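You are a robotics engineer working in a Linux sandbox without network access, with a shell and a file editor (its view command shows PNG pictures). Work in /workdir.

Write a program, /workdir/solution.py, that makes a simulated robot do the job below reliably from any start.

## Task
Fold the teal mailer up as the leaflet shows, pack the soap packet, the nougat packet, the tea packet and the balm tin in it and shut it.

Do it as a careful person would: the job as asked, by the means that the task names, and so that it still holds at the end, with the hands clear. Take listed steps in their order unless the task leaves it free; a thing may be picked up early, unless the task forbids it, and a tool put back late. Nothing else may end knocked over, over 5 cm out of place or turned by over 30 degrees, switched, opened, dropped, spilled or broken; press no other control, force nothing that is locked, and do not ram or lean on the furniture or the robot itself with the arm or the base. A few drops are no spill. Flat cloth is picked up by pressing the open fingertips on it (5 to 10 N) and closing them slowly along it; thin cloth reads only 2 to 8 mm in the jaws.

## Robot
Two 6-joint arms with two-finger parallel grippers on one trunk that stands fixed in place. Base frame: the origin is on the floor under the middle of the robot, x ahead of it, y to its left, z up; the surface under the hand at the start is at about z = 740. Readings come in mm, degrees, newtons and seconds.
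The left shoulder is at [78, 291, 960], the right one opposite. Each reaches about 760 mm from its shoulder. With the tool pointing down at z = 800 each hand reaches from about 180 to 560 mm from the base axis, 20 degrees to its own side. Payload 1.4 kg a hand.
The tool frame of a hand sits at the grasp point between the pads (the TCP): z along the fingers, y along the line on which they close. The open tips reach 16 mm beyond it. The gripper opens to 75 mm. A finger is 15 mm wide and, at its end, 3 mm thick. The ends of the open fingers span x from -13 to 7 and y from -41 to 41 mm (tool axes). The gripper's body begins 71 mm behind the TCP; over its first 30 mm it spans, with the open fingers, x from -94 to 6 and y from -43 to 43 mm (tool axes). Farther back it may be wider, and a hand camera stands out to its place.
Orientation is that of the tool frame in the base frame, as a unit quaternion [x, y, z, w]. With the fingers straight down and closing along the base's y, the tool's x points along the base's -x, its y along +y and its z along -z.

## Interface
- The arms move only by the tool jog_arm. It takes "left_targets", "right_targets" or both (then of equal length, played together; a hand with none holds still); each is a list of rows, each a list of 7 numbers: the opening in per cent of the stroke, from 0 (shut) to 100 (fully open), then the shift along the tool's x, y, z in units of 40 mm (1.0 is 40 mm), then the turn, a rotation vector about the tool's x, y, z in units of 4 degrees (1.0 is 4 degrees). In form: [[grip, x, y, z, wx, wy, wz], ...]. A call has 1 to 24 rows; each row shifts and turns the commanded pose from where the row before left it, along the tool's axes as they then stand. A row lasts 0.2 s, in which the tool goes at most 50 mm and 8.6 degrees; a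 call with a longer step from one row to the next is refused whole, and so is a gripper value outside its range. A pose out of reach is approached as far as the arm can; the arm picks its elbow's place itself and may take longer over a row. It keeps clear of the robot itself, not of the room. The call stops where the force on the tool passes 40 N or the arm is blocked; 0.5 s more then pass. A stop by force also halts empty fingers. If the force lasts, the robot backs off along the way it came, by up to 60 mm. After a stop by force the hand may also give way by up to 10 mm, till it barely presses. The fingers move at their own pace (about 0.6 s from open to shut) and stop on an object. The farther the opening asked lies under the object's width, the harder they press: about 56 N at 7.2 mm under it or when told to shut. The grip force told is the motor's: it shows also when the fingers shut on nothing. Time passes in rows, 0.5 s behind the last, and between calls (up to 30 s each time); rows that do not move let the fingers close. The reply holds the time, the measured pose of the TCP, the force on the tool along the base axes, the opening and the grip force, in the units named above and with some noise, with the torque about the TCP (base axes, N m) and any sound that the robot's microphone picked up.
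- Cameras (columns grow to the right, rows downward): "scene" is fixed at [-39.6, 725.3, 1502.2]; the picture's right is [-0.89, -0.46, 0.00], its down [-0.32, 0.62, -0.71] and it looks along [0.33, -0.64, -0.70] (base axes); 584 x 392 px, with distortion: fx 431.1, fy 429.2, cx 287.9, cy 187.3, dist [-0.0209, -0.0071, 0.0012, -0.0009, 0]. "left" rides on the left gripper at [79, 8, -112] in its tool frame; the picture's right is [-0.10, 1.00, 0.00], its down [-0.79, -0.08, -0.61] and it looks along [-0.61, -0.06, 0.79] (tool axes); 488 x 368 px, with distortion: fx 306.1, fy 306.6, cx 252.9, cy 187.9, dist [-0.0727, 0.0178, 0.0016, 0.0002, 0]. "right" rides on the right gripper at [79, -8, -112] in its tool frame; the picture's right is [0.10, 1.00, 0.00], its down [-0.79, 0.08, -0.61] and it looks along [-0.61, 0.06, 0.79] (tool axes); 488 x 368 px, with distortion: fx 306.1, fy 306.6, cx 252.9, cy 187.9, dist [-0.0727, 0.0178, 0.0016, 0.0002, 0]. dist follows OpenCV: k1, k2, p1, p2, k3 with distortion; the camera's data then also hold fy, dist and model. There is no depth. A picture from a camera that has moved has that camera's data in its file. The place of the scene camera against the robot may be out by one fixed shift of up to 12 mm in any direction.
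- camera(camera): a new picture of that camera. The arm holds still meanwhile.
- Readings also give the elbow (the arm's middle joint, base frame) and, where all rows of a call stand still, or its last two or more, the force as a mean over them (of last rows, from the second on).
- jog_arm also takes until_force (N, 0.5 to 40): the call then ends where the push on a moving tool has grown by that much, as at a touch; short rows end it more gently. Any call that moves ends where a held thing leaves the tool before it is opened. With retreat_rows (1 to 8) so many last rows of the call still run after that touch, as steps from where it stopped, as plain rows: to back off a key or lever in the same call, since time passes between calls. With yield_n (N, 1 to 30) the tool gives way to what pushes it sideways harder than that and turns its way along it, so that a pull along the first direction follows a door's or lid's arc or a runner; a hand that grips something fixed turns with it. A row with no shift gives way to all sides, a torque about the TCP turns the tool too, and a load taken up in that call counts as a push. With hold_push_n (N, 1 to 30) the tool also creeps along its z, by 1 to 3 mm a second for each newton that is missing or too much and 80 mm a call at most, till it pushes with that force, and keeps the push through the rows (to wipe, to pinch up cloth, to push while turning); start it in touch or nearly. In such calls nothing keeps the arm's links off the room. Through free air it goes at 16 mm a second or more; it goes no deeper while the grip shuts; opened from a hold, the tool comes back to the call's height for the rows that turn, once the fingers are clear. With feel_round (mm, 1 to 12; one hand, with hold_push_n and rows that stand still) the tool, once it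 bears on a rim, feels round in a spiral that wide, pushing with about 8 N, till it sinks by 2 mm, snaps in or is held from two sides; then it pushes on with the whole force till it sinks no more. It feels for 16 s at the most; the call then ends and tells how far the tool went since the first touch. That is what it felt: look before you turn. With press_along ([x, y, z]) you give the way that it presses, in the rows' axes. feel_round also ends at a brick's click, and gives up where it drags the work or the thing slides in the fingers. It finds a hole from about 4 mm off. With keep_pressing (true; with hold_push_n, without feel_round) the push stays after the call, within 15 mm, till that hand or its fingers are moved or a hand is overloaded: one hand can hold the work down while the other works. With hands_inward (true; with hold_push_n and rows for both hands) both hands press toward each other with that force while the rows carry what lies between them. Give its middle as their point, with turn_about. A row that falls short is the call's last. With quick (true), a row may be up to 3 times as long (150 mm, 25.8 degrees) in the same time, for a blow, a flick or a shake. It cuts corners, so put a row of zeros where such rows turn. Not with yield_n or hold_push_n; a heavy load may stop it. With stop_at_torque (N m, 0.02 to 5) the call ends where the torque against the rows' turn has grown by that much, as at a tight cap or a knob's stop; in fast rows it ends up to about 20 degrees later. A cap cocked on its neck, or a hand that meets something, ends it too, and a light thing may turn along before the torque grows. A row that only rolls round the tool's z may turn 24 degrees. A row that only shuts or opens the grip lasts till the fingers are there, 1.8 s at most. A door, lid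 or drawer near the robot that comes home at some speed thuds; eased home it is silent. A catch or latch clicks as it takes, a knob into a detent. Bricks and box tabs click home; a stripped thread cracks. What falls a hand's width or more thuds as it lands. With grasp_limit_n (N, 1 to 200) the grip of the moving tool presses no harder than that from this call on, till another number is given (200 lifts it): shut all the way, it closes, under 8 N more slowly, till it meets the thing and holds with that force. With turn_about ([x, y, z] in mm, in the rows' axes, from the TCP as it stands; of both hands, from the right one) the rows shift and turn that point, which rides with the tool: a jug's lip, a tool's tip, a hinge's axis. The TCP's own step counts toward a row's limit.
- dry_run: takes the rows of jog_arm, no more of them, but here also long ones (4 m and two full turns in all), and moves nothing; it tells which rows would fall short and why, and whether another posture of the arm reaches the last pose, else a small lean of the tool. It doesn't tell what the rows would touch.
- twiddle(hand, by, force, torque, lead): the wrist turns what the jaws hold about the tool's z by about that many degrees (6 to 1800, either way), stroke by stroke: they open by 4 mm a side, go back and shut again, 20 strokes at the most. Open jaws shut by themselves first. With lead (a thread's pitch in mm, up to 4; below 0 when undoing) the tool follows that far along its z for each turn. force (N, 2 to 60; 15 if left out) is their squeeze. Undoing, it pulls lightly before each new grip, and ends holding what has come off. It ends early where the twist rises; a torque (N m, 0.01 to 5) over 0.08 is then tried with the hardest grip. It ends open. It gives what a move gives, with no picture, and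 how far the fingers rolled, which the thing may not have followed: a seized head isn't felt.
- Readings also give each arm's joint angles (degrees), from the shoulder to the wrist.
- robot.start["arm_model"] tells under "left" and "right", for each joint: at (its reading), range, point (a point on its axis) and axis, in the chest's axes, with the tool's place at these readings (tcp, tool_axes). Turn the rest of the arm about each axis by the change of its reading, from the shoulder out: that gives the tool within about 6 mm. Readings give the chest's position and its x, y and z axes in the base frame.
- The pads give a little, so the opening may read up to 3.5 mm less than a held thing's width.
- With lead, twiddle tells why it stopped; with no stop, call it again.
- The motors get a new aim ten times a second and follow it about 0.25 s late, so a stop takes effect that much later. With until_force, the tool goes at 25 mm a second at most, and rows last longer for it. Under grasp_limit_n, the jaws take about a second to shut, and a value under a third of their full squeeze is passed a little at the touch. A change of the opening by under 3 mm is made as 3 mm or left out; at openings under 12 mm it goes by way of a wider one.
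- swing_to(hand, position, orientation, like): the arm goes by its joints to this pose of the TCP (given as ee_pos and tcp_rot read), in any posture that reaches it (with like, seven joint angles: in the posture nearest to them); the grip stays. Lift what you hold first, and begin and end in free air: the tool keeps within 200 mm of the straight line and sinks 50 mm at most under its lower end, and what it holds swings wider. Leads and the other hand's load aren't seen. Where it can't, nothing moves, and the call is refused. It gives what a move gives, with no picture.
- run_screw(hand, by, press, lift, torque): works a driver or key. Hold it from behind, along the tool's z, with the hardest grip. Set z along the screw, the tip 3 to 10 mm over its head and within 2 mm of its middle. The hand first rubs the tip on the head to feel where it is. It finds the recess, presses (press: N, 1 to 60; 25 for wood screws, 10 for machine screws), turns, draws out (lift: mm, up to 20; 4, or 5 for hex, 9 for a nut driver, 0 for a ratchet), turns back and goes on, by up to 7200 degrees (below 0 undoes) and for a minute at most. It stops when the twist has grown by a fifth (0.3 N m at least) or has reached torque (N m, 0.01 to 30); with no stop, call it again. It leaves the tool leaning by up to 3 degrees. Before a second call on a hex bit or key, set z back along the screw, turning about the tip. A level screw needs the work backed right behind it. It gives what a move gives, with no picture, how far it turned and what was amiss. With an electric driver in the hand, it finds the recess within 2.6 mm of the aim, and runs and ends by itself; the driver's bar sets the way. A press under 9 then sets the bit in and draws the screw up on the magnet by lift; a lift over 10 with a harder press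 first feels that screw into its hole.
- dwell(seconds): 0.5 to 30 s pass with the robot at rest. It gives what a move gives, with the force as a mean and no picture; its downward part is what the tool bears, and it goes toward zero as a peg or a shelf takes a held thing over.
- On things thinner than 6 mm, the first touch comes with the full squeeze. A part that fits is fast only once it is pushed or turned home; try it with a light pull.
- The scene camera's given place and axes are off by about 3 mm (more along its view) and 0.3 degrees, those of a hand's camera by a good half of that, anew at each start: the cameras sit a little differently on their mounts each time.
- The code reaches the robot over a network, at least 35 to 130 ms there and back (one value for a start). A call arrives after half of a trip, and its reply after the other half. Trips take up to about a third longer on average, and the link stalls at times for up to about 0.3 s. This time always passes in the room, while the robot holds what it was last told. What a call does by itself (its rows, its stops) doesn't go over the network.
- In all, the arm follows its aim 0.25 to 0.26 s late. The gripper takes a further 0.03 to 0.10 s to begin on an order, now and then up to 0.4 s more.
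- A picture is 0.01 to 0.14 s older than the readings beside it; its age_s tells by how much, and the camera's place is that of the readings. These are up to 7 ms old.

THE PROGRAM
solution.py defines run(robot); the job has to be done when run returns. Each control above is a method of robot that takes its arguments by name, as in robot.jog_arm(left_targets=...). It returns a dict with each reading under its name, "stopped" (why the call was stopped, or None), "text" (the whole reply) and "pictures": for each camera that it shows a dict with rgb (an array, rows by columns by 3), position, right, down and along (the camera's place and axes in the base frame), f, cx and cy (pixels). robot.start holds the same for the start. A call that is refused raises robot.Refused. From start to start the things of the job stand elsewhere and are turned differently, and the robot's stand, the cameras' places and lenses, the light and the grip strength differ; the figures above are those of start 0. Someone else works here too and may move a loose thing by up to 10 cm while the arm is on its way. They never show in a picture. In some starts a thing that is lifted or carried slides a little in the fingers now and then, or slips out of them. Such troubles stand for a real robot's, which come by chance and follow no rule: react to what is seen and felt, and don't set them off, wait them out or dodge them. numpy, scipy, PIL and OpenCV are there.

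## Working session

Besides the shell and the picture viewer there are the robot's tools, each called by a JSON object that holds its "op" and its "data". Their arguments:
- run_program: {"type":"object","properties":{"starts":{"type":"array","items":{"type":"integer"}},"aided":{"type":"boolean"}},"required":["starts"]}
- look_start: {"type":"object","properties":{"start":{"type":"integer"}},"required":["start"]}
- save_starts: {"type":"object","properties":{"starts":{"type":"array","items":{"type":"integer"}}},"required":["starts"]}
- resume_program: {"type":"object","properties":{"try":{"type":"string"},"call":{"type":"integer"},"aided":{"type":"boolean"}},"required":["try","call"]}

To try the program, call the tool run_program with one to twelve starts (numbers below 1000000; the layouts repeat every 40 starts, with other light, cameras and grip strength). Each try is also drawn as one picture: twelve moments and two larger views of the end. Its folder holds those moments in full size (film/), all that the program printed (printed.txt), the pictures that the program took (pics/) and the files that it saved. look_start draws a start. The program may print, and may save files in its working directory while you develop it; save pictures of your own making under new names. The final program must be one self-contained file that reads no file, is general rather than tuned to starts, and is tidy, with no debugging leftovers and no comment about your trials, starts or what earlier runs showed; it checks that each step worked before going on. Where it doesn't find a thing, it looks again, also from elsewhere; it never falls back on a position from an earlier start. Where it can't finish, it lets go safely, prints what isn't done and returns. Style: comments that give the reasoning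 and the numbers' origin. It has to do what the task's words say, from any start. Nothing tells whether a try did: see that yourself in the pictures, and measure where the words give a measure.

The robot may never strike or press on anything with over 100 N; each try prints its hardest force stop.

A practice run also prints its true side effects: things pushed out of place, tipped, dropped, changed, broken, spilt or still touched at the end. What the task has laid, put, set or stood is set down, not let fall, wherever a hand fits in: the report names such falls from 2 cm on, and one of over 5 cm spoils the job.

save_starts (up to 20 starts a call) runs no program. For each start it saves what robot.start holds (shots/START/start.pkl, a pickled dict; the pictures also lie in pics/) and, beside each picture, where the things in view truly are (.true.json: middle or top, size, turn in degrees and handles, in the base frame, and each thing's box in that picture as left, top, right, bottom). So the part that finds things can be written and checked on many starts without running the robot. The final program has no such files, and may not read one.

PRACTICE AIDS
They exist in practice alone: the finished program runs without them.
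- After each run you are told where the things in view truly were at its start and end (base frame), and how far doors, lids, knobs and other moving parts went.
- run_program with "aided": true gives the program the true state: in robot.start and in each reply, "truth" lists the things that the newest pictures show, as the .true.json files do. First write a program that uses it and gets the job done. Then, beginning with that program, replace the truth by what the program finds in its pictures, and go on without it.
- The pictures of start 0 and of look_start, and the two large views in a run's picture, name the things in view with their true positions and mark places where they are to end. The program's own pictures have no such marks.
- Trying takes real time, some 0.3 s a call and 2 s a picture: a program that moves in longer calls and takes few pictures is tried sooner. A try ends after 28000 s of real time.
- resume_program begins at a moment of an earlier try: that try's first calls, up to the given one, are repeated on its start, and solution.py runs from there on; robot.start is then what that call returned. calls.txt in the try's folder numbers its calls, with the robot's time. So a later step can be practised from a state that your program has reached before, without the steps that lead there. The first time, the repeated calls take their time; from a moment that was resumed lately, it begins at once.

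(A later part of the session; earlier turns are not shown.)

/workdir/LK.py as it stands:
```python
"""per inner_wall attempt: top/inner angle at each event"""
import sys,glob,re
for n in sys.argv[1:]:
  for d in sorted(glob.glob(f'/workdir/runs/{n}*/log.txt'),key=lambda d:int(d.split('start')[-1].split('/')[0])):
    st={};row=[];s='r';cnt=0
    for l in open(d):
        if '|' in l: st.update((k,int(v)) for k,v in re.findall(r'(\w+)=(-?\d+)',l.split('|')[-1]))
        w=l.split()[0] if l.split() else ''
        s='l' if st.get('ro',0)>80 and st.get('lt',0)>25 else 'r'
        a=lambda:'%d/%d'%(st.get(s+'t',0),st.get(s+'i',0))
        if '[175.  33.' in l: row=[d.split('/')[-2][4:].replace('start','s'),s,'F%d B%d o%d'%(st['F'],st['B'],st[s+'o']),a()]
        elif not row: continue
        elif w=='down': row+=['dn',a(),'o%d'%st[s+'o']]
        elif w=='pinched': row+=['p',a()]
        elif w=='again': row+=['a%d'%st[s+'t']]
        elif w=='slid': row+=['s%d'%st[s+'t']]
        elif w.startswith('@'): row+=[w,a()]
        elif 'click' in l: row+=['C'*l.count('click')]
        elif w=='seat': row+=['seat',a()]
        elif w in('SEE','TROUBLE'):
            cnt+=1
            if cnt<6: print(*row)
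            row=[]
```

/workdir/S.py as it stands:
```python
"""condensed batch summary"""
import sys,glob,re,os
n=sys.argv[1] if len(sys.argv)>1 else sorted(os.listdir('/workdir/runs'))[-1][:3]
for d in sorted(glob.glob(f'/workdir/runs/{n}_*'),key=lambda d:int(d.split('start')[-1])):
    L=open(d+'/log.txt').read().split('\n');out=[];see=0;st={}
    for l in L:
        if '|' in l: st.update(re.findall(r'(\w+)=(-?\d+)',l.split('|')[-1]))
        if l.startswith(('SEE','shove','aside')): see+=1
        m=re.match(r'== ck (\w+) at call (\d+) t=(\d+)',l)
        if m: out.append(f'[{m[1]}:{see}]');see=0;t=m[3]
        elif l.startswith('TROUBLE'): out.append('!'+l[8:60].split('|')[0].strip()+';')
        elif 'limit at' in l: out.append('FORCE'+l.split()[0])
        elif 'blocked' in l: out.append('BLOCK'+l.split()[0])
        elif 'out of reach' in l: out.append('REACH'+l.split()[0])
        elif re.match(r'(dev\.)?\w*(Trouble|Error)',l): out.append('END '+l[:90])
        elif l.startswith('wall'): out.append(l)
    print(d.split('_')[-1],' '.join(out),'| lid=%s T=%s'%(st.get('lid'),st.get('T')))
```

{"op": "run_program", "data": {"starts": [41,57,50,44,43,48,49,51,52,53], "aided": true}}

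```text
start 41: the program ran to its end; ended at 1607 s after 989 calls; force stops 0; side effects: none; picture: runs/113_start41/film.png
truly, at the start (base frame, mm): teal mailer middle [455.0, -31.0, 741.0], turned -176.0 degrees; soap packet middle [672.0, 163.0, 751.0], turned 48.0 degrees; teal mailer inside top [455.0, -35.0, 743.0], turned -176.0 degrees; nougat packet middle [485.0, 163.0, 750.0], turned 162.0 degrees; tea packet middle [357.0, -493.0, 751.0], turned -107.0 degrees; balm tin middle [510.0, -445.0, 751.0], turned -77.0 degrees; teal mailer right lid wing middle [358.0, -207.0, 741.0], turned to 0.0 degrees (shut 90.0, open 0.0); teal mailer tuck flap middle [470.0, -280.0, 741.0], turned to -0.0 degrees (shut 90.0, open 0.0); teal mailer lid middle [466.0, -200.0, 741.0], turned to -0.0 degrees (shut 90.0, open 0.0); teal mailer right back ear middle [341.0, -122.0, 741.0], turned to 0.0 degrees (shut 90.0, open 0.0); teal mailer back wall middle [460.0, -116.0, 741.0], turned to -0.0 degrees (shut 90.0, open 0.0); teal mailer right outer wall middle [328.0, -39.0, 741.0], turned to -0.0 degrees (shut 90.0, open 0.0); teal mailer left lid wing middle [574.0, -194.0, 741.0], turned to 0.0 degrees (shut 90.0, open 0.0); teal mailer right wall top middle [296.0, -41.0, 741.0], turned to -0.0 degrees (shut 90.0, open 0.0); teal mailer right inner wall middle [264.0, -42.0, 741.0], turned to -0.0 degrees (shut 90.0, open 0.0); teal mailer left back ear middle [580.0, -107.0, 741.0], turned to 0.0 degrees (shut 90.0, open 0.0)
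truly, at the end (base frame, mm): teal mailer left wall top middle [445.0, 103.0, 799.0], turned to 90.8 degrees (shut 90.0, open 0.0); teal mailer right wall top middle [452.0, -88.0, 799.0], turned to 93.4 degrees (shut 90.0, open 0.0); teal mailer left lid wing middle [445.0, 90.0, 778.0], turned to 102.1 degrees (shut 90.0, open 0.0); teal mailer left outer wall middle [445.0, 106.0, 771.0], turned to 89.5 degrees (shut 90.0, open 0.0); teal mailer left inner wall middle [445.0, 99.0, 771.0], turned to 88.5 degrees (shut 90.0, open 0.0); teal mailer right lid wing middle [451.0, -74.0, 778.0], turned to 104.3 degrees (shut 90.0, open 0.0); teal mailer right outer wall middle [452.0, -91.0, 771.0], turned to 89.5 degrees (shut 90.0, open 0.0); teal mailer right inner wall middle [452.0, -84.0, 771.0], turned to 85.9 degrees (shut 90.0, open 0.0); teal mailer tuck flap middle [395.0, 5.0, 772.0], turned to 90.0 degrees (shut 90.0, open 0.0); teal mailer front wall middle [392.0, 5.0, 770.0], turned to 89.2 degrees (shut 90.0, open 0.0); teal mailer lid middle [449.0, 7.0, 799.0], turned to 89.6 degrees (shut 90.0, open 0.0); teal mailer back wall middle [504.0, 9.0, 771.0], turned to 91.2 degrees (shut 90.0, open 0.0)
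truly, parts that move: teal mailer right lid wing turns from 90 (shut) to 0 (open) degrees: 0 at the start, 0 to 172 on the way, 104.3 at the end; teal mailer tuck flap turns from 90 (shut) to 0 (open) degrees: -0 at the start, -0 to 115.8 on the way, 90 at the end; teal mailer lid turns from 90 (shut) to 0 (open) degrees: -0 at the start, -4.9 to 90.5 on the way, 89.6 at the end; teal mailer right back ear turns from 90 (shut) to 0 (open) degrees: 0 at the start, -18.2 to 130.6 on the way, 89.5 at the end; teal mailer back wall turns from 90 (shut) to 0 (open) degrees: -0 at the start, -0 to 142.8 on the way, 91.2 at the end; teal mailer right outer wall turns from 90 (shut) to 0 (open) degrees: -0 at the start, -0.1 to 90.4 on the way, 89.5 at the end; teal mailer left lid wing turns from 90 (shut) to 0 (open) degrees: 0 at the start, 0 to 172 on the way, 102.1 at the end; teal mailer right wall top turns from 90 (shut) to 0 (open) degrees: -0 at the start, -0 to 98.9 on the way, 93.4 at the end

start 57: the program ran to its end; ended at 1557 s after 976 calls; force stops 0; side effects: none; picture: runs/113_start57/film.png
truly, at the start (base frame, mm): teal mailer middle [342.0, -65.0, 741.0], turned 116.0 degrees; soap packet middle [339.0, 262.0, 751.0], turned -24.0 degrees; teal mailer inside top [338.0, -67.0, 743.0], turned 116.0 degrees; nougat packet middle [424.0, 199.0, 750.0], turned -179.0 degrees; tea packet middle [214.0, -395.0, 751.0], turned 169.0 degrees; balm tin middle [321.0, -385.0, 751.0], turned -153.0 degrees; teal mailer right front ear middle [364.0, 79.0, 741.0], turned to -0.0 degrees (shut 90.0, open 0.0); teal mailer right wall top middle [271.0, 78.0, 741.0], turned to 0.0 degrees (shut 90.0, open 0.0); teal mailer right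 outer wall middle [285.0, 49.0, 741.0], turned to -0.0 degrees (shut 90.0, open 0.0); teal mailer right inner wall middle [257.0, 107.0, 741.0], turned to 0.0 degrees (shut 90.0, open 0.0); teal mailer right back ear middle [213.0, 5.0, 741.0], turned to 0.0 degrees (shut 90.0, open 0.0); teal mailer front wall middle [418.0, -28.0, 741.0], turned to 0.0 degrees (shut 90.0, open 0.0); teal mailer left back ear middle [319.0, -210.0, 741.0], turned to 0.0 degrees (shut 90.0, open 0.0); teal mailer left lid wing middle [237.0, -238.0, 741.0], turned to 0.0 degrees (shut 90.0, open 0.0); teal mailer back wall middle [265.0, -103.0, 741.0], turned to -0.0 degrees (shut 90.0, open 0.0); teal mailer lid middle [190.0, -140.0, 741.0], turned to -0.0 degrees (shut 90.0, open 0.0)
truly, at the end (base frame, mm): teal mailer middle [452.0, 0.0, 741.0], turned -89.0 degrees; soap packet middle [486.0, 35.0, 754.0], turned -88.0 degrees; teal mailer inside top [456.0, 1.0, 743.0], turned -89.0 degrees; nougat packet middle [491.0, -40.0, 753.0], turned 90.0 degrees; tea packet middle [392.0, -416.0, 751.0], turned 171.0 degrees; balm tin middle [439.0, 40.0, 754.0], turned -122.0 degrees; teal mailer tuck flap middle [504.0, 2.0, 934.0], turned to 16.9 degrees (shut 90.0, open 0.0); teal mailer lid middle [510.0, 2.0, 854.0], turned to -0.5 degrees (shut 90.0, open 0.0); teal mailer left lid wing middle [508.0, 110.0, 855.0], turned to -0.8 degrees (shut 90.0, open 0.0); teal mailer left wall top middle [450.0, 96.0, 800.0], turned to 86.4 degrees (shut 90.0, open 0.0); teal mailer front wall middle [395.0, -1.0, 770.0], turned to 89.4 degrees (shut 90.0, open 0.0); teal mailer left front ear middle [418.0, 95.0, 769.0], turned to 89.5 degrees (shut 90.0, open 0.0); teal mailer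 left inner wall middle [450.0, 92.0, 771.0], turned to 92.9 degrees (shut 90.0, open 0.0); teal mailer left outer wall middle [450.0, 99.0, 771.0], turned to 89.5 degrees (shut 90.0, open 0.0); teal mailer back wall middle [508.0, 2.0, 771.0], turned to 89.4 degrees (shut 90.0, open 0.0); teal mailer right lid wing middle [512.0, -107.0, 855.0], turned to 0.9 degrees (shut 90.0, open 0.0)
truly, parts that move: teal mailer right front ear turns from 90 (shut) to 0 (open) degrees: -0 at the start, -14.9 to 136.4 on the way, 89.5 at the end; teal mailer right wall top turns from 90 (shut) to 0 (open) degrees: 0 at the start, 0 to 94.9 on the way, 93.6 at the end; teal mailer right outer wall turns from 90 (shut) to 0 (open) degrees: -0 at the start, -0.2 to 90.4 on the way, 89.5 at the end; teal mailer right inner wall turns from 90 (shut) to 0 (open) degrees: 0 at the start, 0 to 110.1 on the way, 85.6 at the end; teal mailer right back ear turns from 90 (shut) to 0 (open) degrees: 0 at the start, -1.1 to 130.9 on the way, 89.5 at the end; teal mailer front wall turns from 90 (shut) to 0 (open) degrees: 0 at the start, 0 to 141.9 on the way, 89.4 at the end; teal mailer left back ear turns from 90 (shut) to 0 (open) degrees: 0 at the start, -4.6 to 165 on the way, 89.5 at the end; teal mailer left lid wing turns from 90 (shut) to 0 (open) degrees: 0 at the start, -0.9 to 0.1 on the way, -0.8 at the end

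start 50: the program ran to its end; ended at 1616 s after 996 calls; force stops 0; side effects: none; picture: runs/113_start50/film.png
truly, at the start (base frame, mm): teal mailer middle [303.0, -163.0, 741.0], turned -14.0 degrees; teal mailer inside top [304.0, -159.0, 743.0], turned -14.0 degrees; nougat packet middle [292.0, 197.0, 750.0], turned 173.0 degrees; tea packet middle [235.0, -547.0, 751.0], turned -50.0 degrees; balm tin middle [463.0, -475.0, 751.0], turned 91.0 degrees; teal mailer left back ear middle [207.0, -52.0, 741.0], turned to 0.0 degrees (shut 90.0, open 0.0); teal mailer back wall middle [324.0, -80.0, 741.0], turned to -0.0 degrees (shut 90.0, open 0.0); teal mailer left lid wing middle [240.0, 29.0, 741.0], turned to 0.0 degrees (shut 90.0, open 0.0); teal mailer lid middle [344.0, 2.0, 741.0], turned to -0.0 degrees (shut 90.0, open 0.0); teal mailer left outer wall middle [180.0, -132.0, 741.0], turned to -0.0 degrees (shut 90.0, open 0.0); teal mailer tuck flap middle [364.0, 80.0, 741.0], turned to -0.0 degrees (shut 90.0, open 0.0); teal mailer right front ear middle [399.0, -273.0, 741.0], turned to -0.0 degrees (shut 90.0, open 0.0); teal mailer right lid wing middle [450.0, -24.0, 741.0], turned to 0.0 degrees (shut 90.0, open 0.0); teal mailer right back ear middle [440.0, -110.0, 741.0], turned to 0.0 degrees (shut 90.0, open 0.0); teal mailer front wall middle [282.0, -245.0, 741.0], turned to 0.0 degrees (shut 90.0, open 0.0); teal mailer left front ear middle [166.0, -215.0, 741.0], turned to -0.0 degrees (shut 90.0, open 0.0)
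truly, at the end (base frame, mm): teal mailer right wall top middle [451.0, -97.0, 799.0], turned to 93.4 degrees (shut 90.0, open 0.0); teal mailer left wall top middle [468.0, 93.0, 799.0], turned to 91.0 degrees (shut 90.0, open 0.0); teal mailer right lid wing middle [451.0, -84.0, 778.0], turned to 103.8 degrees (shut 90.0, open 0.0); teal mailer right outer wall middle [450.0, -100.0, 771.0], turned to 89.5 degrees (shut 90.0, open 0.0); teal mailer right inner wall middle [451.0, -93.0, 771.0], turned to 85.8 degrees (shut 90.0, open 0.0); teal mailer left lid wing middle [466.0, 80.0, 778.0], turned to 102.2 degrees (shut 90.0, open 0.0); teal mailer left outer wall middle [468.0, 96.0, 771.0], turned to 89.5 degrees (shut 90.0, open 0.0); teal mailer left inner wall middle [467.0, 89.0, 771.0], turned to 88.3 degrees (shut 90.0, open 0.0); teal mailer tuck flap middle [405.0, 3.0, 773.0], turned to 90.6 degrees (shut 90.0, open 0.0); teal mailer front wall middle [402.0, 3.0, 770.0], turned to 89.1 degrees (shut 90.0, open 0.0); teal mailer lid middle [459.0, -2.0, 799.0], turned to 89.0 degrees (shut 90.0, open 0.0); teal mailer back wall middle [515.0, -7.0, 771.0], turned to 91.3 degrees (shut 90.0, open 0.0)
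truly, parts that move: teal mailer left back ear turns from 90 (shut) to 0 (open) degrees: 0 at the start, -1.1 to 163.7 on the way, 89.5 at the end; teal mailer back wall turns from 90 (shut) to 0 (open) degrees: -0 at the start, -0.1 to 136.8 on the way, 91.3 at the end; teal mailer left lid wing turns from 90 (shut) to 0 (open) degrees: 0 at the start, -0.6 to 172 on the way, 102.2 at the end; teal mailer lid turns from 90 (shut) to 0 (open) degrees: -0 at the start, -5.2 to 89.2 on the way, 89 at the end; teal mailer left outer wall turns from 90 (shut) to 0 (open) degrees: -0 at the start, -0.1 to 90.4 on the way, 89.5 at the end; teal mailer tuck flap turns from 90 (shut) to 0 (open) degrees: -0 at the start, -0 to 115.9 on the way, 90.6 at the end; teal mailer right front ear turns from 90 (shut) to 0 (open) degrees: -0 at the start, -11.4 to 135.1 on the way, 89.5 at the end; teal mailer right lid wing turns from 90 (shut) to 0 (open) degrees: 0 at the start, -0.1 to 172 on the way, 103.8 at the end

start 44: the program ran to its end; ended at 1719 s after 1041 calls; force stops 0; side effects: none; picture: runs/113_start44/film.png
truly, at the start (base frame, mm): teal mailer middle [462.0, -21.0, 741.0], turned -52.0 degrees; soap packet middle [653.0, 287.0, 751.0], turned 80.0 degrees; teal mailer inside top [466.0, -18.0, 743.0], turned -52.0 degrees; nougat packet middle [416.0, 253.0, 750.0], turned -124.0 degrees; tea packet middle [339.0, -196.0, 751.0], turned 57.0 degrees; balm tin middle [375.0, -375.0, 751.0], turned -1.0 degrees; teal mailer left inner wall middle [345.0, 131.0, 741.0], turned to 0.0 degrees (shut 90.0, open 0.0); teal mailer left wall top middle [365.0, 106.0, 741.0], turned to 0.0 degrees (shut 90.0, open 0.0); teal mailer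 left outer wall middle [385.0, 80.0, 741.0], turned to -0.0 degrees (shut 90.0, open 0.0); teal mailer left front ear middle [323.0, 23.0, 741.0], turned to -0.0 degrees (shut 90.0, open 0.0); teal mailer right front ear middle [469.0, -167.0, 741.0], turned to -0.0 degrees (shut 90.0, open 0.0); teal mailer front wall middle [395.0, -73.0, 741.0], turned to 0.0 degrees (shut 90.0, open 0.0); teal mailer left back ear middle [456.0, 126.0, 741.0], turned to 0.0 degrees (shut 90.0, open 0.0); teal mailer right outer wall middle [540.0, -122.0, 741.0], turned to -0.0 degrees (shut 90.0, open 0.0); teal mailer right wall top middle [560.0, -147.0, 741.0], turned to 0.0 degrees (shut 90.0, open 0.0); teal mailer left lid wing middle [531.0, 169.0, 741.0], turned to 0.0 degrees (shut 90.0, open 0.0)
truly, at the end (base frame, mm): teal mailer right wall top middle [459.0, -95.0, 799.0], turned to 94.9 degrees (shut 90.0, open 0.0); teal mailer left wall top middle [467.0, 95.0, 800.0], turned to 89.8 degrees (shut 90.0, open 0.0); teal mailer right outer wall middle [459.0, -99.0, 771.0], turned to 89.6 degrees (shut 90.0, open 0.0); teal mailer right lid wing middle [460.0, -83.0, 776.0], turned to 102.4 degrees (shut 90.0, open 0.0); teal mailer right inner wall middle [459.0, -92.0, 770.0], turned to 85.3 degrees (shut 90.0, open 0.0); teal mailer left outer wall middle [468.0, 98.0, 771.0], turned to 89.5 degrees (shut 90.0, open 0.0); teal mailer left lid wing middle [467.0, 82.0, 776.0], turned to 102.3 degrees (shut 90.0, open 0.0); teal mailer left inner wall middle [467.0, 91.0, 771.0], turned to 89.4 degrees (shut 90.0, open 0.0); teal mailer front wall middle [406.0, 2.0, 770.0], turned to 89.3 degrees (shut 90.0, open 0.0); teal mailer tuck flap middle [409.0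, 2.0, 769.0], turned to 88.1 degrees (shut 90.0, open 0.0); teal mailer lid middle [464.0, 0.0, 797.0], turned to 91.4 degrees (shut 90.0, open 0.0); teal mailer back wall middle [519.0, -3.0, 771.0], turned to 91.0 degrees (shut 90.0, open 0.0)
truly, parts that move: teal mailer left inner wall turns from 90 (shut) to 0 (open) degrees: 0 at the start, 0 to 110.9 on the way, 89.4 at the end; teal mailer left wall top turns from 90 (shut) to 0 (open) degrees: 0 at the start, -0.5 to 98.2 on the way, 89.8 at the end; teal mailer left outer wall turns from 90 (shut) to 0 (open) degrees: -0 at the start, -0.4 to 90.2 on the way, 89.5 at the end; teal mailer left front ear turns from 90 (shut) to 0 (open) degrees: -0 at the start, -14.3 to 134.6 on the way, 89.5 at the end; teal mailer right front ear turns from 90 (shut) to 0 (open) degrees: -0 at the start, -14.3 to 138.3 on the way, 89.5 at the end; teal mailer front wall turns from 90 (shut) to 0 (open) degrees: 0 at the start, 0 to 141.7 on the way, 89.3 at the end; teal mailer left back ear turns from 90 (shut) to 0 (open) degrees: 0 at the start, -1.2 to 163.2 on the way, 89.5 at the end; teal mailer right outer wall turns from 90 (shut) to 0 (open) degrees: -0 at the start, -0.1 to 90.4 on the way, 89.6 at the end

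start 43: the program ran to its end; ended at 1742 s after 1092 calls; force stops 0; side effects: none; picture: runs/113_start43/film.png
truly, at the start (base frame, mm): teal mailer middle [314.0, 166.0, 741.0], turned -51.0 degrees; soap packet middle [204.0, 453.0, 751.0], turned -92.0 degrees; teal mailer inside top [317.0, 168.0, 743.0], turned -51.0 degrees; nougat packet middle [289.0, 451.0, 750.0], turned 81.0 degrees; tea packet middle [377.0, -189.0, 751.0], turned 7.0 degrees; balm tin middle [417.0, -291.0, 751.0], turned 146.0 degrees; teal mailer right front ear middle [325.0, 20.0, 741.0], turned to -0.0 degrees (shut 90.0, open 0.0); teal mailer left back ear middle [303.0, 312.0, 741.0], turned to 0.0 degrees (shut 90.0, open 0.0); teal mailer left outer wall middle [233.0, 265.0, 741.0], turned to -0.0 degrees (shut 90.0, open 0.0); teal mailer left wall top middle [213.0, 290.0, 741.0], turned to 0.0 degrees (shut 90.0, open 0.0); teal mailer front wall middle [248.0, 112.0, 741.0], turned to 0.0 degrees (shut 90.0, open 0.0); teal mailer left inner wall middle [193.0, 314.0, 741.0], turned to 0.0 degrees (shut 90.0, open 0.0); teal mailer right outer wall middle [395.0, 67.0, 741.0], turned to -0.0 degrees (shut 90.0, open 0.0); teal mailer right wall top middle [415.0, 42.0, 741.0], turned to 0.0 degrees (shut 90.0, open 0.0); teal mailer right inner wall middle [435.0, 17.0, 741.0], turned to 0.0 degrees (shut 90.0, open 0.0); teal mailer left front ear middle [173.0, 205.0, 741.0], turned to -0.0 degrees (shut 90.0, open 0.0)
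truly, at the end (base frame, mm): teal mailer left wall top middle [482.0, 101.0, 800.0], turned to 88.8 degrees (shut 90.0, open 0.0); teal mailer right wall top middle [473.0, -89.0, 800.0], turned to 89.5 degrees (shut 90.0, open 0.0); teal mailer left lid wing middle [481.0, 88.0, 779.0], turned to 102.2 degrees (shut 90.0, open 0.0); teal mailer left outer wall middle [482.0, 104.0, 771.0], turned to 89.5 degrees (shut 90.0, open 0.0); teal mailer right lid wing middle [473.0, -76.0, 779.0], turned to 103.1 degrees (shut 90.0, open 0.0); teal mailer right outer wall middle [472.0, -93.0, 771.0], turned to 89.5 degrees (shut 90.0, open 0.0); teal mailer left inner wall middle [482.0, 97.0, 771.0], turned to 90.5 degrees (shut 90.0, open 0.0); teal mailer right inner wall middle [473.0, -85.0, 771.0], turned to 89.8 degrees (shut 90.0, open 0.0); teal mailer tuck flap middle [423.0, 8.0, 774.0], turned to 90.8 degrees (shut 90.0, open 0.0); teal mailer front wall middle [420.0, 9.0, 770.0], turned to 89.1 degrees (shut 90.0, open 0.0); teal mailer lid middle [478.0, 6.0, 800.0], turned to 88.7 degrees (shut 90.0, open 0.0); teal mailer back wall middle [533.0, 3.0, 771.0], turned to 91.2 degrees (shut 90.0, open 0.0); leaflet middle [707.0, 71.0, 873.0], turned -87.0 degrees
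truly, parts that move: teal mailer right front ear turns from 90 (shut) to 0 (open) degrees: -0 at the start, -0 to 133.7 on the way, 89.5 at the end; teal mailer left back ear turns from 90 (shut) to 0 (open) degrees: 0 at the start, -1 to 165.2 on the way, 89.5 at the end; teal mailer left outer wall turns from 90 (shut) to 0 (open) degrees: -0 at the start, -0.1 to 90.4 on the way, 89.5 at the end; teal mailer left wall top turns from 90 (shut) to 0 (open) degrees: 0 at the start, -0.2 to 98.2 on the way, 88.8 at the end; teal mailer front wall turns from 90 (shut) to 0 (open) degrees: 0 at the start, -0.1 to 126.9 on the way, 89.1 at the end; teal mailer left inner wall turns from 90 (shut) to 0 (open) degrees: 0 at the start, -0.1 to 107.3 on the way, 90.5 at the end; teal mailer right outer wall turns from 90 (shut) to 0 (open) degrees: -0 at the start, -0.1 to 90.4 on the way, 89.5 at the end; teal mailer right wall top turns from 90 (shut) to 0 (open) degrees: 0 at the start, 0 to 91 on the way, 89.5 at the end

start 48: the program ran to its end; ended at 974 s after 632 calls; force stops 0; side effects: none; picture: runs/113_start48/film.png
truly, at the start (base frame, mm): teal mailer middle [376.0, -87.0, 741.0], turned -10.0 degrees; soap packet middle [225.0, 265.0, 751.0], turned -72.0 degrees; teal mailer inside top [376.0, -83.0, 743.0], turned -10.0 degrees; nougat packet middle [215.0, 170.0, 750.0], turned 69.0 degrees; tea packet middle [242.0, -246.0, 751.0], turned 179.0 degrees; balm tin middle [375.0, -298.0, 751.0], turned 119.0 degrees; teal mailer left lid wing middle [299.0, 100.0, 741.0], turned to 0.0 degrees (shut 90.0, open 0.0); teal mailer front wall middle [361.0, -171.0, 741.0], turned to 0.0 degrees (shut 90.0, open 0.0);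 teal mailer lid middle [405.0, 80.0, 741.0], turned to -0.0 degrees (shut 90.0, open 0.0); teal mailer left back ear middle [273.0, 17.0, 741.0], turned to 0.0 degrees (shut 90.0, open 0.0); teal mailer left front ear middle [243.0, -148.0, 741.0], turned to -0.0 degrees (shut 90.0, open 0.0); teal mailer tuck flap middle [419.0, 159.0, 741.0], turned to -0.0 degrees (shut 90.0, open 0.0); teal mailer back wall middle [391.0, -2.0, 741.0], turned to -0.0 degrees (shut 90.0, open 0.0); teal mailer right front ear middle [479.0, -190.0, 741.0], turned to -0.0 degrees (shut 90.0, open 0.0); teal mailer left outer wall middle [250.0, -64.0, 741.0], turned to -0.0 degrees (shut 90.0, open 0.0); teal mailer left wall top middle [218.0, -59.0, 741.0], turned to 0.0 degrees (shut 90.0, open 0.0)
truly, at the end (base frame, mm): teal mailer middle [448.0, -10.0, 741.0], turned -92.0 degrees; soap packet middle [373.0, 466.0, 751.0], turned -62.0 degrees; teal mailer inside top [452.0, -10.0, 743.0], turned -92.0 degrees; tea packet middle [493.0, -463.0, 751.0], turned -111.0 degrees; balm tin middle [374.0, -467.0, 751.0], turned 121.0 degrees; teal mailer right inner wall middle [442.0, -173.0, 806.0], turned to 22.2 degrees (shut 90.0, open 0.0); teal mailer right front ear middle [403.0, -108.0, 775.0], turned to 79.7 degrees (shut 90.0, open 0.0); teal mailer right wall top middle [442.0, -157.0, 779.0], turned to 1.4 degrees (shut 90.0, open 0.0); teal mailer left front ear middle [411.0, 91.0, 775.0], turned to 79.7 degrees (shut 90.0, open 0.0); teal mailer right lid wing middle [532.0, -122.0, 851.0], turned to 0.2 degrees (shut 90.0, open 0.0); teal mailer right outer wall middle [443.0, -131.0, 759.0], turned to 37.4 degrees (shut 90.0, open 0.0); teal mailer left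 inner wall middle [456.0, 177.0, 757.0], turned to 31.5 degrees (shut 90.0, open 0.0); teal mailer left lid wing middle [541.0, 95.0, 851.0], turned to 0.1 degrees (shut 90.0, open 0.0); teal mailer right back ear middle [485.0, -114.0, 775.0], turned to 72.2 degrees (shut 90.0, open 0.0); teal mailer left wall top middle [455.0, 150.0, 742.0], turned to -0.7 degrees (shut 90.0, open 0.0); teal mailer front wall middle [384.0, -7.0, 769.0], turned to 73.4 degrees (shut 90.0, open 0.0)
truly, parts that move: teal mailer left lid wing turns from 90 (shut) to 0 (open) degrees: 0 at the start, 0 to 0.1 on the way, 0.1 at the end; teal mailer front wall turns from 90 (shut) to 0 (open) degrees: 0 at the start, 0 to 138.7 on the way, 73.4 at the end; teal mailer lid turns from 90 (shut) to 0 (open) degrees: -0 at the start, -0.3 to 9 on the way, -0.3 at the end; teal mailer left back ear turns from 90 (shut) to 0 (open) degrees: 0 at the start, -6.5 to 130.5 on the way, 75.4 at the end; teal mailer left front ear turns from 90 (shut) to 0 (open) degrees: -0 at the start, -8.1 to 137.6 on the way, 79.7 at the end; teal mailer tuck flap turns from 90 (shut) to 0 (open) degrees: -0 at the start, -0 to 48 on the way, 12.8 at the end; teal mailer back wall turns from 90 (shut) to 0 (open) degrees: -0 at the start, -0.1 to 142.7 on the way, 73.9 at the end; teal mailer right front ear turns from 90 (shut) to 0 (open) degrees: -0 at the start, -8.1 to 137.6 on the way, 79.7 at the end

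start 49: the program ran to its end; ended at 1846 s after 1290 calls; force stops 0; side effects: none; picture: runs/113_start49/film.png
truly, at the start (base frame, mm): teal mailer middle [437.0, -33.0, 741.0], turned 172.0 degrees; soap packet middle [334.0, 243.0, 751.0], turned -110.0 degrees; teal mailer inside top [436.0, -37.0, 743.0], turned 172.0 degrees; nougat packet middle [239.0, 145.0, 750.0], turned 124.0 degrees; tea packet middle [340.0, -400.0, 751.0], turned 10.0 degrees; balm tin middle [507.0, -381.0, 751.0], turned 95.0 degrees; teal mailer right front ear middle [331.0, 68.0, 741.0], turned to -0.0 degrees (shut 90.0, open 0.0); teal mailer right lid wing middle [305.0, -186.0, 741.0], turned to 0.0 degrees (shut 90.0, open 0.0); teal mailer right inner wall middle [247.0, -5.0, 741.0], turned to 0.0 degrees (shut 90.0, open 0.0); teal mailer right wall top middle [279.0, -10.0, 741.0], turned to 0.0 degrees (shut 90.0, open 0.0); teal mailer right outer wall middle [311.0, -14.0, 741.0], turned to -0.0 degrees (shut 90.0, open 0.0); teal mailer lid middle [412.0, -201.0, 741.0], turned to -0.0 degrees (shut 90.0, open 0.0); teal mailer tuck flap middle [400.0, -280.0, 741.0], turned to -0.0 degrees (shut 90.0, open 0.0); teal mailer right back ear middle [306.0, -99.0, 741.0], turned to 0.0 degrees (shut 90.0, open 0.0); teal mailer back wall middle [424.0, -118.0, 741.0], turned to -0.0 degrees (shut 90.0, open 0.0); teal mailer front wall middle [449.0, 51.0, 741.0], turned to 0.0 degrees (shut 90.0, open 0.0)
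truly, at the end (base frame, mm): teal mailer middle [458.0, -54.0, 741.0], turned -88.0 degrees; soap packet middle [371.0, 473.0, 751.0], turned -60.0 degrees; teal mailer inside top [462.0, -54.0, 743.0], turned -88.0 degrees; nougat packet middle [477.0, 475.0, 750.0], turned -157.0 degrees; tea packet middle [390.0, -460.0, 751.0], turned 63.0 degrees; balm tin middle [496.0, -459.0, 751.0], turned 100.0 degrees; teal mailer right inner wall middle [462.0, -174.0, 802.0], turned to 66.9 degrees (shut 90.0, open 0.0); teal mailer right front ear middle [423.0, -155.0, 774.0], turned to 78.2 degrees (shut 90.0, open 0.0); teal mailer right wall top middle [462.0, -197.0, 783.0], turned to 39.0 degrees (shut 90.0, open 0.0); teal mailer front wall middle [396.0, -56.0, 770.0], turned to 77.7 degrees (shut 90.0, open 0.0); teal mailer right outer wall middle [462.0, -175.0, 760.0], turned to 40.3 degrees (shut 90.0, open 0.0); teal mailer left inner wall middle [453.0, 133.0, 763.0], turned to 23.0 degrees (shut 90.0, open 0.0); teal mailer right lid wing middle [559.0, -160.0, 848.0], turned to 0.2 degrees (shut 90.0, open 0.0); teal mailer left front ear middle [417.0, 44.0, 774.0], turned to 79.9 degrees (shut 90.0, open 0.0); teal mailer right back ear middle [505.0, -155.0, 776.0], turned to 72.9 degrees (shut 90.0, open 0.0); teal mailer tuck flap middle [580.0, -51.0, 923.0], turned to 11.2 degrees (shut 90.0, open 0.0)
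truly, parts that move: teal mailer right front ear turns from 90 (shut) to 0 (open) degrees: -0 at the start, -14.3 to 135.5 on the way, 78.2 at the end; teal mailer right lid wing turns from 90 (shut) to 0 (open) degrees: 0 at the start, 0 to 0.2 on the way, 0.2 at the end; teal mailer right inner wall turns from 90 (shut) to 0 (open) degrees: 0 at the start, -0.2 to 113.1 on the way, 66.9 at the end; teal mailer right wall top turns from 90 (shut) to 0 (open) degrees: 0 at the start, 0 to 77.5 on the way, 39 at the end; teal mailer right outer wall turns from 90 (shut) to 0 (open) degrees: -0 at the start, -0.1 to 91.2 on the way, 40.3 at the end; teal mailer lid turns from 90 (shut) to 0 (open) degrees: -0 at the start, -0.5 to 11.4 on the way, -0.4 at the end; teal mailer tuck flap turns from 90 (shut) to 0 (open) degrees: -0 at the start, -0 to 47.8 on the way, 11.2 at the end; teal mailer right back ear turns from 90 (shut) to 0 (open) degrees: 0 at the start, -5.1 to 128.5 on the way, 72.9 at the end

start 51: the program ran to its end; ended at 1630 s after 1020 calls; force stops 0; side effects: none; picture: runs/113_start51/film.png
truly, at the start (base frame, mm): teal mailer middle [408.0, 15.0, 741.0], turned -169.0 degrees; soap packet middle [311.0, 223.0, 751.0], turned 16.0 degrees; teal mailer inside top [409.0, 11.0, 743.0], turned -169.0 degrees; nougat packet middle [434.0, 221.0, 750.0], turned 96.0 degrees; tea packet middle [304.0, -332.0, 751.0], turned -11.0 degrees; balm tin middle [568.0, -292.0, 751.0], turned 71.0 degrees; teal mailer right lid wing middle [335.0, -173.0, 741.0], turned to 0.0 degrees (shut 90.0, open 0.0); teal mailer right front ear middle [275.0, 75.0, 741.0], turned to -0.0 degrees (shut 90.0, open 0.0); teal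 mailer front wall middle [392.0, 99.0, 741.0], turned to 0.0 degrees (shut 90.0, open 0.0); teal mailer right outer wall middle [283.0, -9.0, 741.0], turned to -0.0 degrees (shut 90.0, open 0.0); teal mailer lid middle [441.0, -151.0, 741.0], turned to -0.0 degrees (shut 90.0, open 0.0); teal mailer right back ear middle [307.0, -90.0, 741.0], turned to 0.0 degrees (shut 90.0, open 0.0); teal mailer tuck flap middle [457.0, -230.0, 741.0], turned to -0.0 degrees (shut 90.0, open 0.0); teal mailer right wall top middle [252.0, -16.0, 741.0], turned to 0.0 degrees (shut 90.0, open 0.0); teal mailer right inner wall middle [220.0, -22.0, 741.0], turned to 0.0 degrees (shut 90.0, open 0.0); teal mailer back wall middle [425.0, -69.0, 741.0], turned to -0.0 degrees (shut 90.0, open 0.0)
truly, at the end (base frame, mm): teal mailer left wall top middle [477.0, 95.0, 800.0], turned to 89.1 degrees (shut 90.0, open 0.0); teal mailer right wall top middle [472.0, -95.0, 799.0], turned to 93.5 degrees (shut 90.0, open 0.0); teal mailer left lid wing middle [476.0, 83.0, 779.0], turned to 102.1 degrees (shut 90.0, open 0.0); teal mailer right lid wing middle [472.0, -82.0, 779.0], turned to 103.7 degrees (shut 90.0, open 0.0); teal mailer left outer wall middle [477.0, 99.0, 771.0], turned to 89.5 degrees (shut 90.0, open 0.0); teal mailer right outer wall middle [472.0, -98.0, 771.0], turned to 89.5 degrees (shut 90.0, open 0.0); teal mailer left inner wall middle [477.0, 92.0, 771.0], turned to 90.2 degrees (shut 90.0, open 0.0); teal mailer right inner wall middle [473.0, -91.0, 771.0], turned to 85.8 degrees (shut 90.0, open 0.0); teal mailer tuck flap middle [421.0, 2.0, 774.0], turned to 90.7 degrees (shut 90.0, open 0.0); teal mailer front wall middle [418.0, 2.0, 770.0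], turned to 89.1 degrees (shut 90.0, open 0.0); teal mailer lid middle [475.0, 0.0, 799.0], turned to 88.8 degrees (shut 90.0, open 0.0); teal mailer back wall middle [531.0, -1.0, 771.0], turned to 91.3 degrees (shut 90.0, open 0.0)
truly, parts that move: teal mailer right lid wing turns from 90 (shut) to 0 (open) degrees: 0 at the start, 0 to 172 on the way, 103.7 at the end; teal mailer right front ear turns from 90 (shut) to 0 (open) degrees: -0 at the start, -17.1 to 139 on the way, 89.5 at the end; teal mailer front wall turns from 90 (shut) to 0 (open) degrees: 0 at the start, 0 to 142.4 on the way, 89.1 at the end; teal mailer right outer wall turns from 90 (shut) to 0 (open) degrees: -0 at the start, -0 to 90.4 on the way, 89.5 at the end; teal mailer lid turns from 90 (shut) to 0 (open) degrees: -0 at the start, -7.5 to 89.2 on the way, 88.8 at the end; teal mailer right back ear turns from 90 (shut) to 0 (open) degrees: 0 at the start, -4.8 to 129 on the way, 89.5 at the end; teal mailer tuck flap turns from 90 (shut) to 0 (open) degrees: -0 at the start, -0 to 116 on the way, 90.7 at the end; teal mailer right wall top turns from 90 (shut) to 0 (open) degrees: 0 at the start, -0.6 to 96 on the way, 93.5 at the end

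start 52: the program ran to its end; ended at 1470 s after 910 calls; force stops 0; side effects: none; picture: runs/113_start52/film.png
truly, at the start (base frame, mm): teal mailer middle [447.0, -105.0, 741.0], turned -127.0 degrees; soap packet middle [537.0, 264.0, 751.0], turned -54.0 degrees; teal mailer inside top [450.0, -107.0, 743.0], turned -127.0 degrees; nougat packet middle [470.0, 169.0, 750.0], turned -176.0 degrees; tea packet middle [451.0, -446.0, 751.0], turned -11.0 degrees; balm tin middle [629.0, -423.0, 751.0], turned -66.0 degrees; teal mailer right wall top middle [350.0, -232.0, 741.0], turned to 0.0 degrees (shut 90.0, open 0.0); teal mailer right inner wall middle [330.0, -257.0, 741.0], turned to 0.0 degrees (shut 90.0, open 0.0); teal mailer right outer wall middle [369.0, -206.0, 741.0], turned to -0.0 degrees (shut 90.0, open 0.0); teal mailer right back ear middle [441.0, -251.0, 741.0], turned to 0.0 degrees (shut 90.0, open 0.0); teal mailer right front ear middle [307.0, -149.0, 741.0], turned to -0.0 degrees (shut 90.0, open 0.0); teal mailer right lid wing middle [516.0, -295.0, 741.0], turned to 0.0 degrees (shut 90.0, open 0.0); teal mailer back wall middle [515.0, -157.0, 741.0], turned to -0.0 degrees (shut 90.0, open 0.0); teal mailer front wall middle [379.0, -53.0, 741.0], turned to 0.0 degrees (shut 90.0, open 0.0); teal mailer lid middle [581.0, -208.0, 741.0], turned to -0.0 degrees (shut 90.0, open 0.0); teal mailer tuck flap middle [645.0, -257.0, 741.0], turned to -0.0 degrees (shut 90.0, open 0.0)
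truly, at the end (base frame, mm): teal mailer middle [456.0, 3.0, 741.0], turned -90.0 degrees; soap packet middle [490.0, 38.0, 754.0], turned -91.0 degrees; teal mailer inside top [460.0, 3.0, 743.0], turned -90.0 degrees; nougat packet middle [494.0, -38.0, 753.0], turned 91.0 degrees; tea packet middle [477.0, -447.0, 751.0], turned -11.0 degrees; balm tin middle [448.0, 46.0, 754.0], turned -55.0 degrees; teal mailer tuck flap middle [509.0, 4.0, 934.0], turned to 15.5 degrees (shut 90.0, open 0.0); teal mailer left lid wing middle [514.0, 112.0, 855.0], turned to -0.5 degrees (shut 90.0, open 0.0); teal mailer lid middle [514.0, 4.0, 854.0], turned to -0.6 degrees (shut 90.0, open 0.0); teal mailer left wall top middle [455.0, 99.0, 799.0], turned to 92.0 degrees (shut 90.0, open 0.0); teal mailer left front ear middle [423.0, 98.0, 769.0], turned to 89.5 degrees (shut 90.0, open 0.0); teal mailer front wall middle [399.0, 3.0, 770.0], turned to 89.4 degrees (shut 90.0, open 0.0); teal mailer left inner wall middle [455.0, 95.0, 771.0], turned to 87.3 degrees (shut 90.0, open 0.0); teal mailer left outer wall middle [455.0, 102.0, 771.0], turned to 89.5 degrees (shut 90.0, open 0.0); teal mailer back wall middle [512.0, 4.0, 771.0], turned to 89.3 degrees (shut 90.0, open 0.0); teal mailer right wall top middle [456.0, -92.0, 799.0], turned to 93.7 degrees (shut 90.0, open 0.0)
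truly, parts that move: teal mailer right wall top turns from 90 (shut) to 0 (open) degrees: 0 at the start, -0.5 to 97.2 on the way, 93.7 at the end; teal mailer right inner wall turns from 90 (shut) to 0 (open) degrees: 0 at the start, -0.1 to 110 on the way, 85.6 at the end; teal mailer right outer wall turns from 90 (shut) to 0 (open) degrees: -0 at the start, -0 to 90.4 on the way, 89.5 at the end; teal mailer right back ear turns from 90 (shut) to 0 (open) degrees: 0 at the start, -1.1 to 129.8 on the way, 89.5 at the end; teal mailer right front ear turns from 90 (shut) to 0 (open) degrees: -0 at the start, -11 to 134.1 on the way, 89.5 at the end; teal mailer right lid wing turns from 90 (shut) to 0 (open) degrees: 0 at the start, 0 to 0.7 on the way, 0.6 at the end; teal mailer back wall turns from 90 (shut) to 0 (open) degrees: -0 at the start, -0 to 137.5 on the way, 89.3 at the end; teal mailer front wall turns from 90 (shut) to 0 (open) degrees: 0 at the start, 0 to 140.1 on the way, 89.4 at the end

start 53: the program ran to its end; ended at 1508 s after 1013 calls; force stops 1, the hardest at 162 N; side effects: none; picture: runs/113_start53/film.png
truly, at the start (base frame, mm): teal mailer middle [409.0, -154.0, 741.0], turned 32.0 degrees; soap packet middle [369.0, 302.0, 751.0], turned 11.0 degrees; teal mailer inside top [407.0, -150.0, 743.0], turned 32.0 degrees; nougat packet middle [492.0, 212.0, 750.0], turned 119.0 degrees; tea packet middle [473.0, -366.0, 751.0], turned -78.0 degrees; balm tin middle [642.0, -396.0, 751.0], turned -76.0 degrees; teal mailer tuck flap middle [276.0, 58.0, 741.0], turned to -0.0 degrees (shut 90.0, open 0.0); teal mailer lid middle [319.0, -10.0, 741.0], turned to -0.0 degrees (shut 90.0, open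 0.0); teal mailer left lid wing middle [227.0, -67.0, 741.0], turned to 0.0 degrees (shut 90.0, open 0.0); teal mailer right lid wing middle [410.0, 48.0, 741.0], turned to 0.0 degrees (shut 90.0, open 0.0); teal mailer back wall middle [363.0, -81.0, 741.0], turned to -0.0 degrees (shut 90.0, open 0.0); teal mailer left back ear middle [263.0, -146.0, 741.0], turned to 0.0 degrees (shut 90.0, open 0.0); teal mailer right back ear middle [465.0, -19.0, 741.0], turned to 0.0 degrees (shut 90.0, open 0.0); teal mailer left outer wall middle [301.0, -222.0, 741.0], turned to -0.0 degrees (shut 90.0, open 0.0); teal mailer right outer wall middle [517.0, -86.0, 741.0], turned to -0.0 degrees (shut 90.0, open 0.0); teal mailer left wall top middle [274.0, -239.0, 741.0], turned to 0.0 degrees (shut 90.0, open 0.0)
truly, at the end (base frame, mm): teal mailer middle [491.0, 76.0, 778.0], turned -85.0 degrees; soap packet middle [379.0, 469.0, 751.0], turned -61.0 degrees; teal mailer inside top [495.0, 76.0, 777.0], turned -85.0 degrees; nougat packet middle [488.0, 473.0, 750.0], turned -157.0 degrees; tea packet middle [510.0, -464.0, 751.0], turned -109.0 degrees; balm tin middle [397.0, -468.0, 751.0], turned -76.0 degrees; teal mailer left front ear middle [474.0, 177.0, 829.0], turned to 72.3 degrees (shut 90.0, open 0.0); teal mailer front wall middle [462.0, 73.0, 841.0], turned to 76.1 degrees (shut 90.0, open 0.0); teal mailer left outer wall middle [484.0, 202.0, 783.0], turned to 10.9 degrees (shut 90.0, open 0.0); teal mailer left wall top middle [486.0, 234.0, 787.0], turned to -1.3 degrees (shut 90.0, open 0.0); teal mailer left inner wall middle [493.0, 263.0, 798.0], turned to 20.3 degrees (shut 90.0, open 0.0); teal mailer right front ear middle [491.0, -25.0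, 829.0], turned to 76.9 degrees (shut 90.0, open 0.0); teal mailer right inner wall middle [543.0, -73.0, 824.0], turned to 21.1 degrees (shut 90.0, open 0.0); teal mailer right wall top middle [522.0, -74.0, 800.0], turned to 43.5 degrees (shut 90.0, open 0.0); teal mailer right outer wall middle [509.0, -48.0, 788.0], turned to 26.6 degrees (shut 90.0, open 0.0); teal mailer left back ear middle [549.0, 199.0, 754.0], turned to 16.3 degrees (shut 90.0, open 0.0)
truly, parts that move: teal mailer tuck flap turns from 90 (shut) to 0 (open) degrees: -0 at the start, -0 to 48.5 on the way, 10.6 at the end; teal mailer lid turns from 90 (shut) to 0 (open) degrees: -0 at the start, -0.5 to 9 on the way, -0.5 at the end; teal mailer left lid wing turns from 90 (shut) to 0 (open) degrees: 0 at the start, 0 to 0.3 on the way, 0.3 at the end; teal mailer right lid wing turns from 90 (shut) to 0 (open) degrees: 0 at the start, 0 to 0.2 on the way, 0.1 at the end; teal mailer back wall turns from 90 (shut) to 0 (open) degrees: -0 at the start, -0 to 137.9 on the way, 54.5 at the end; teal mailer left back ear turns from 90 (shut) to 0 (open) degrees: 0 at the start, -4.8 to 129.2 on the way, 16.3 at the end; teal mailer right back ear turns from 90 (shut) to 0 (open) degrees: 0 at the start, -6.5 to 127.2 on the way, 69.8 at the end; teal mailer left outer wall turns from 90 (shut) to 0 (open) degrees: -0 at the start, -0.1 to 81.5 on the way, 10.9 at the end
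```

```bash
cd /workdir; cp -r src bak/src_113; python S.py 113; python LK.py 113
```

```text
start41 [1:0] [2:2] [3:2] [4:0] [5:3] [6:1] [7:3] [8:2] [9:2] [10:3] !an arm was stopped on its way; [11:5] [12:2] [13:3] wall 2038 | lid=90 T=89
start43 [1:0] [2:3] [3:8] [4:0] [5:3] [6:1] [7:3] [8:3] [9:2] [10:3] [11:4] [12:2] [13:3] wall 2227 | lid=90 T=90
start44 [1:0] [2:4] [3:3] [4:0] [5:4] [6:1] [7:3] [8:2] [9:2] [10:3] !the jaws missed the tea packet; [11:5] [12:2] [13:2] wall 2098 | lid=91 T=88
start48 [1:0] [2:4] [3:1] [4:0] [5:4] [6:1] [7:4] [8:2] END dev.Trouble: the left outer won't stay folded wall 1079 | lid=0 T=11
start49 [1:0] !the jaws missed the balm tin; [2:5] [3:2] [4:0] [5:3] [6:1] [7:3] [8:2] [9:2] !the right arm can't reach where it has to go; !the right arm can't reach where it has to go; REACH#690 !the left arm can't reach where it has to go; !the left arm can't reach where it has to go; !the left arm can't reach where it has to go; !the left arm can't reach where it has to go; !the left arm can't reach where it has to go; !the mailer won't stand facing the robot; !the left arm can't reach where it has to go; !the left arm can't reach where it has to go; !the left arm can't reach where it has to go; !the left arm can't reach where it has to go; !the left arm can't reach where it has to go; !the mailer won't stand facing the robot; !the left arm can't reach where it has to go; !the left arm can't reach where it has to go; !the left arm can't reach where it has to go; !the left arm can't reach where it has to go; !the left arm can't reach where it has to go; !the mailer won't stand facing the robot; !the left outer won't stay folded; !the left arm can't reach where it has to go; !the left arm can't reach where it has to go; !the left arm can't reach where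 it has to go; !the left arm can't reach where it has to go; !the left arm can't reach where it has to go; !the mailer won't stand facing the robot; !the left arm can't reach where it has to go; !the left arm can't reach where it has to go; !the left arm can't reach where it has to go; !the left arm can't reach where it has to go; !the left arm can't reach where it has to go; !the mailer won't stand facing the robot; !the left arm can't reach where it has to go; !the left arm can't reach where it has to go; !the left arm can't reach where it has to go; !the left arm can't reach where it has to go; !the left arm can't reach where it has to go; !the mailer won't stand facing the robot; END dev.Trouble: the side walls won't lock wall 1820 | lid=0 T=11
start50 [1:0] [2:2] [3:3] [4:0] [5:3] [6:1] [7:3] [8:2] [9:2] [10:3] [11:4] [12:3] [13:3] wall 2059 | lid=89 T=90
start51 [1:0] [2:4] [3:2] [4:0] [5:4] [6:1] [7:3] [8:2] [9:2] [10:3] [11:4] [12:3] [13:3] wall 2050 | lid=89 T=90
start52 [1:0] [2:2] [3:3] [4:0] [5:3] [6:1] [7:3] [8:2] [9:2] [10:3] !the tea packet has gone; !the tea packet has gone; !the tea packet has gone; !the tea packet has gone; END dev.Trouble: not all things are in the mailer wall 1554 | lid=0 T=16
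start53 [1:0] !a thing slipped from the jaws; [2:5] [3:1] [4:0] [5:4] [6:1] [7:3] [8:2] [9:2] FORCE#574 !the right arm can't reach where it has to go; !the right arm can't reach where it has to go; !the right arm can't reach where it has to go; !the right arm can't reach where it has to go; !the right arm can't reach where it has to go; !the mailer won't stand facing the robot; !the right arm can't reach where it has to go; !the right arm can't reach where it has to go; !the right arm can't reach where it has to go; !the right arm can't reach where it has to go; !the right arm can't reach where it has to go; !the mailer won't stand facing the robot; !the right arm can't reach where it has to go; !the right arm can't reach where it has to go; !the right arm can't reach where it has to go; !the right arm can't reach where it has to go; !the right arm can't reach where it has to go; !the mailer won't stand facing the robot; !the right arm can't reach where it has to go; !the right arm can't reach where it has to go; !the right arm can't reach where it has to go; !the right arm can't reach where it has to go; !the right arm can't reach where it has to go; !the mailer won't stand facing the robot; END dev.Trouble: the side walls won't lock wall 1504 | lid=0 T=11
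start57 [1:0] [2:3] [3:2] [4:0] [5:4] [6:1] [7:3] [8:2] [9:2] [10:3] !the tea packet has gone; !the tea packet has gone; !the tea packet has gone; !the tea packet has gone; END dev.Trouble: not all things are in the mailer wall 1703 | lid=0 T=17
s41 r F88 B86 o34 39/14 dn 84/80 o90 p 76/104 a78 CC s80 seat 94/86
s41 l F88 B88 o31 39/17 dn 98/62 o89 p 71/109 a71 CC s81 seat 91/90
s43 r F82 B88 o27 38/19 dn 76/89 o89 p 70/110 a70 s70 a72 s74 a74 s76 a76 s76 a76 s76 CC seat 81/98
s43 l F88 B87 o32 42/17 dn 98/62 o89 p 73/107 a76 CC s80 seat 88/92
s44 r F88 B85 o34 39/18 dn 97/63 o89 p 70/110 a70 CC s80 seat 84/95
s44 l F88 B88 o31 42/18 dn 98/62 o89 p 69/111 a73 CC s80 seat 91/90
s49 r F84 B56 o33 39/18 dn 22/107 o90 p 19/111 p 19/111 p 19/111 a19 s24 a18 s24 a18 s24 a18 s24 a16 s24 seat 31/81
s50 r F89 B85 o28 34/25 dn 94/67 o89 p 71/109 a72 CC s80 seat 89/91
s50 l F88 B88 o33 40/17 dn 98/62 o89 p 72/108 a78 CC s80 seat 91/89
s51 r F85 B87 o29 43/17 dn 96/63 o89 p 68/112 a71 CC s80 seat 89/92
s51 l F88 B87 o31 41/20 dn 98/60 o89 p 73/107 a76 CC s80 seat 89/91
s52 r F86 B85 o33 41/17 dn 97/60 o90 p 71/110 a71 CC s80 seat 88/93
s52 l F88 B88 o30 36/18 dn 98/60 o89 p 72/108 a76 CC s81 seat 93/88
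s53 r F84 B47 o31 44/16 dn 60/23 o98 p 42/19 a41 s44 a44 s44 a44 s44 a44 s44 a44 s44 seat 44/21
s57 r F89 B83 o33 38/18 dn 88/73 o90 p 70/110 a73 s78 a78 s78 a77 s77 a77 s77 a77 s77 CC seat 80/99
s57 l F89 B88 o36 37/19 dn 99/58 o90 p 70/110 a72 s72 a74 CC s80 seat 85/94
```

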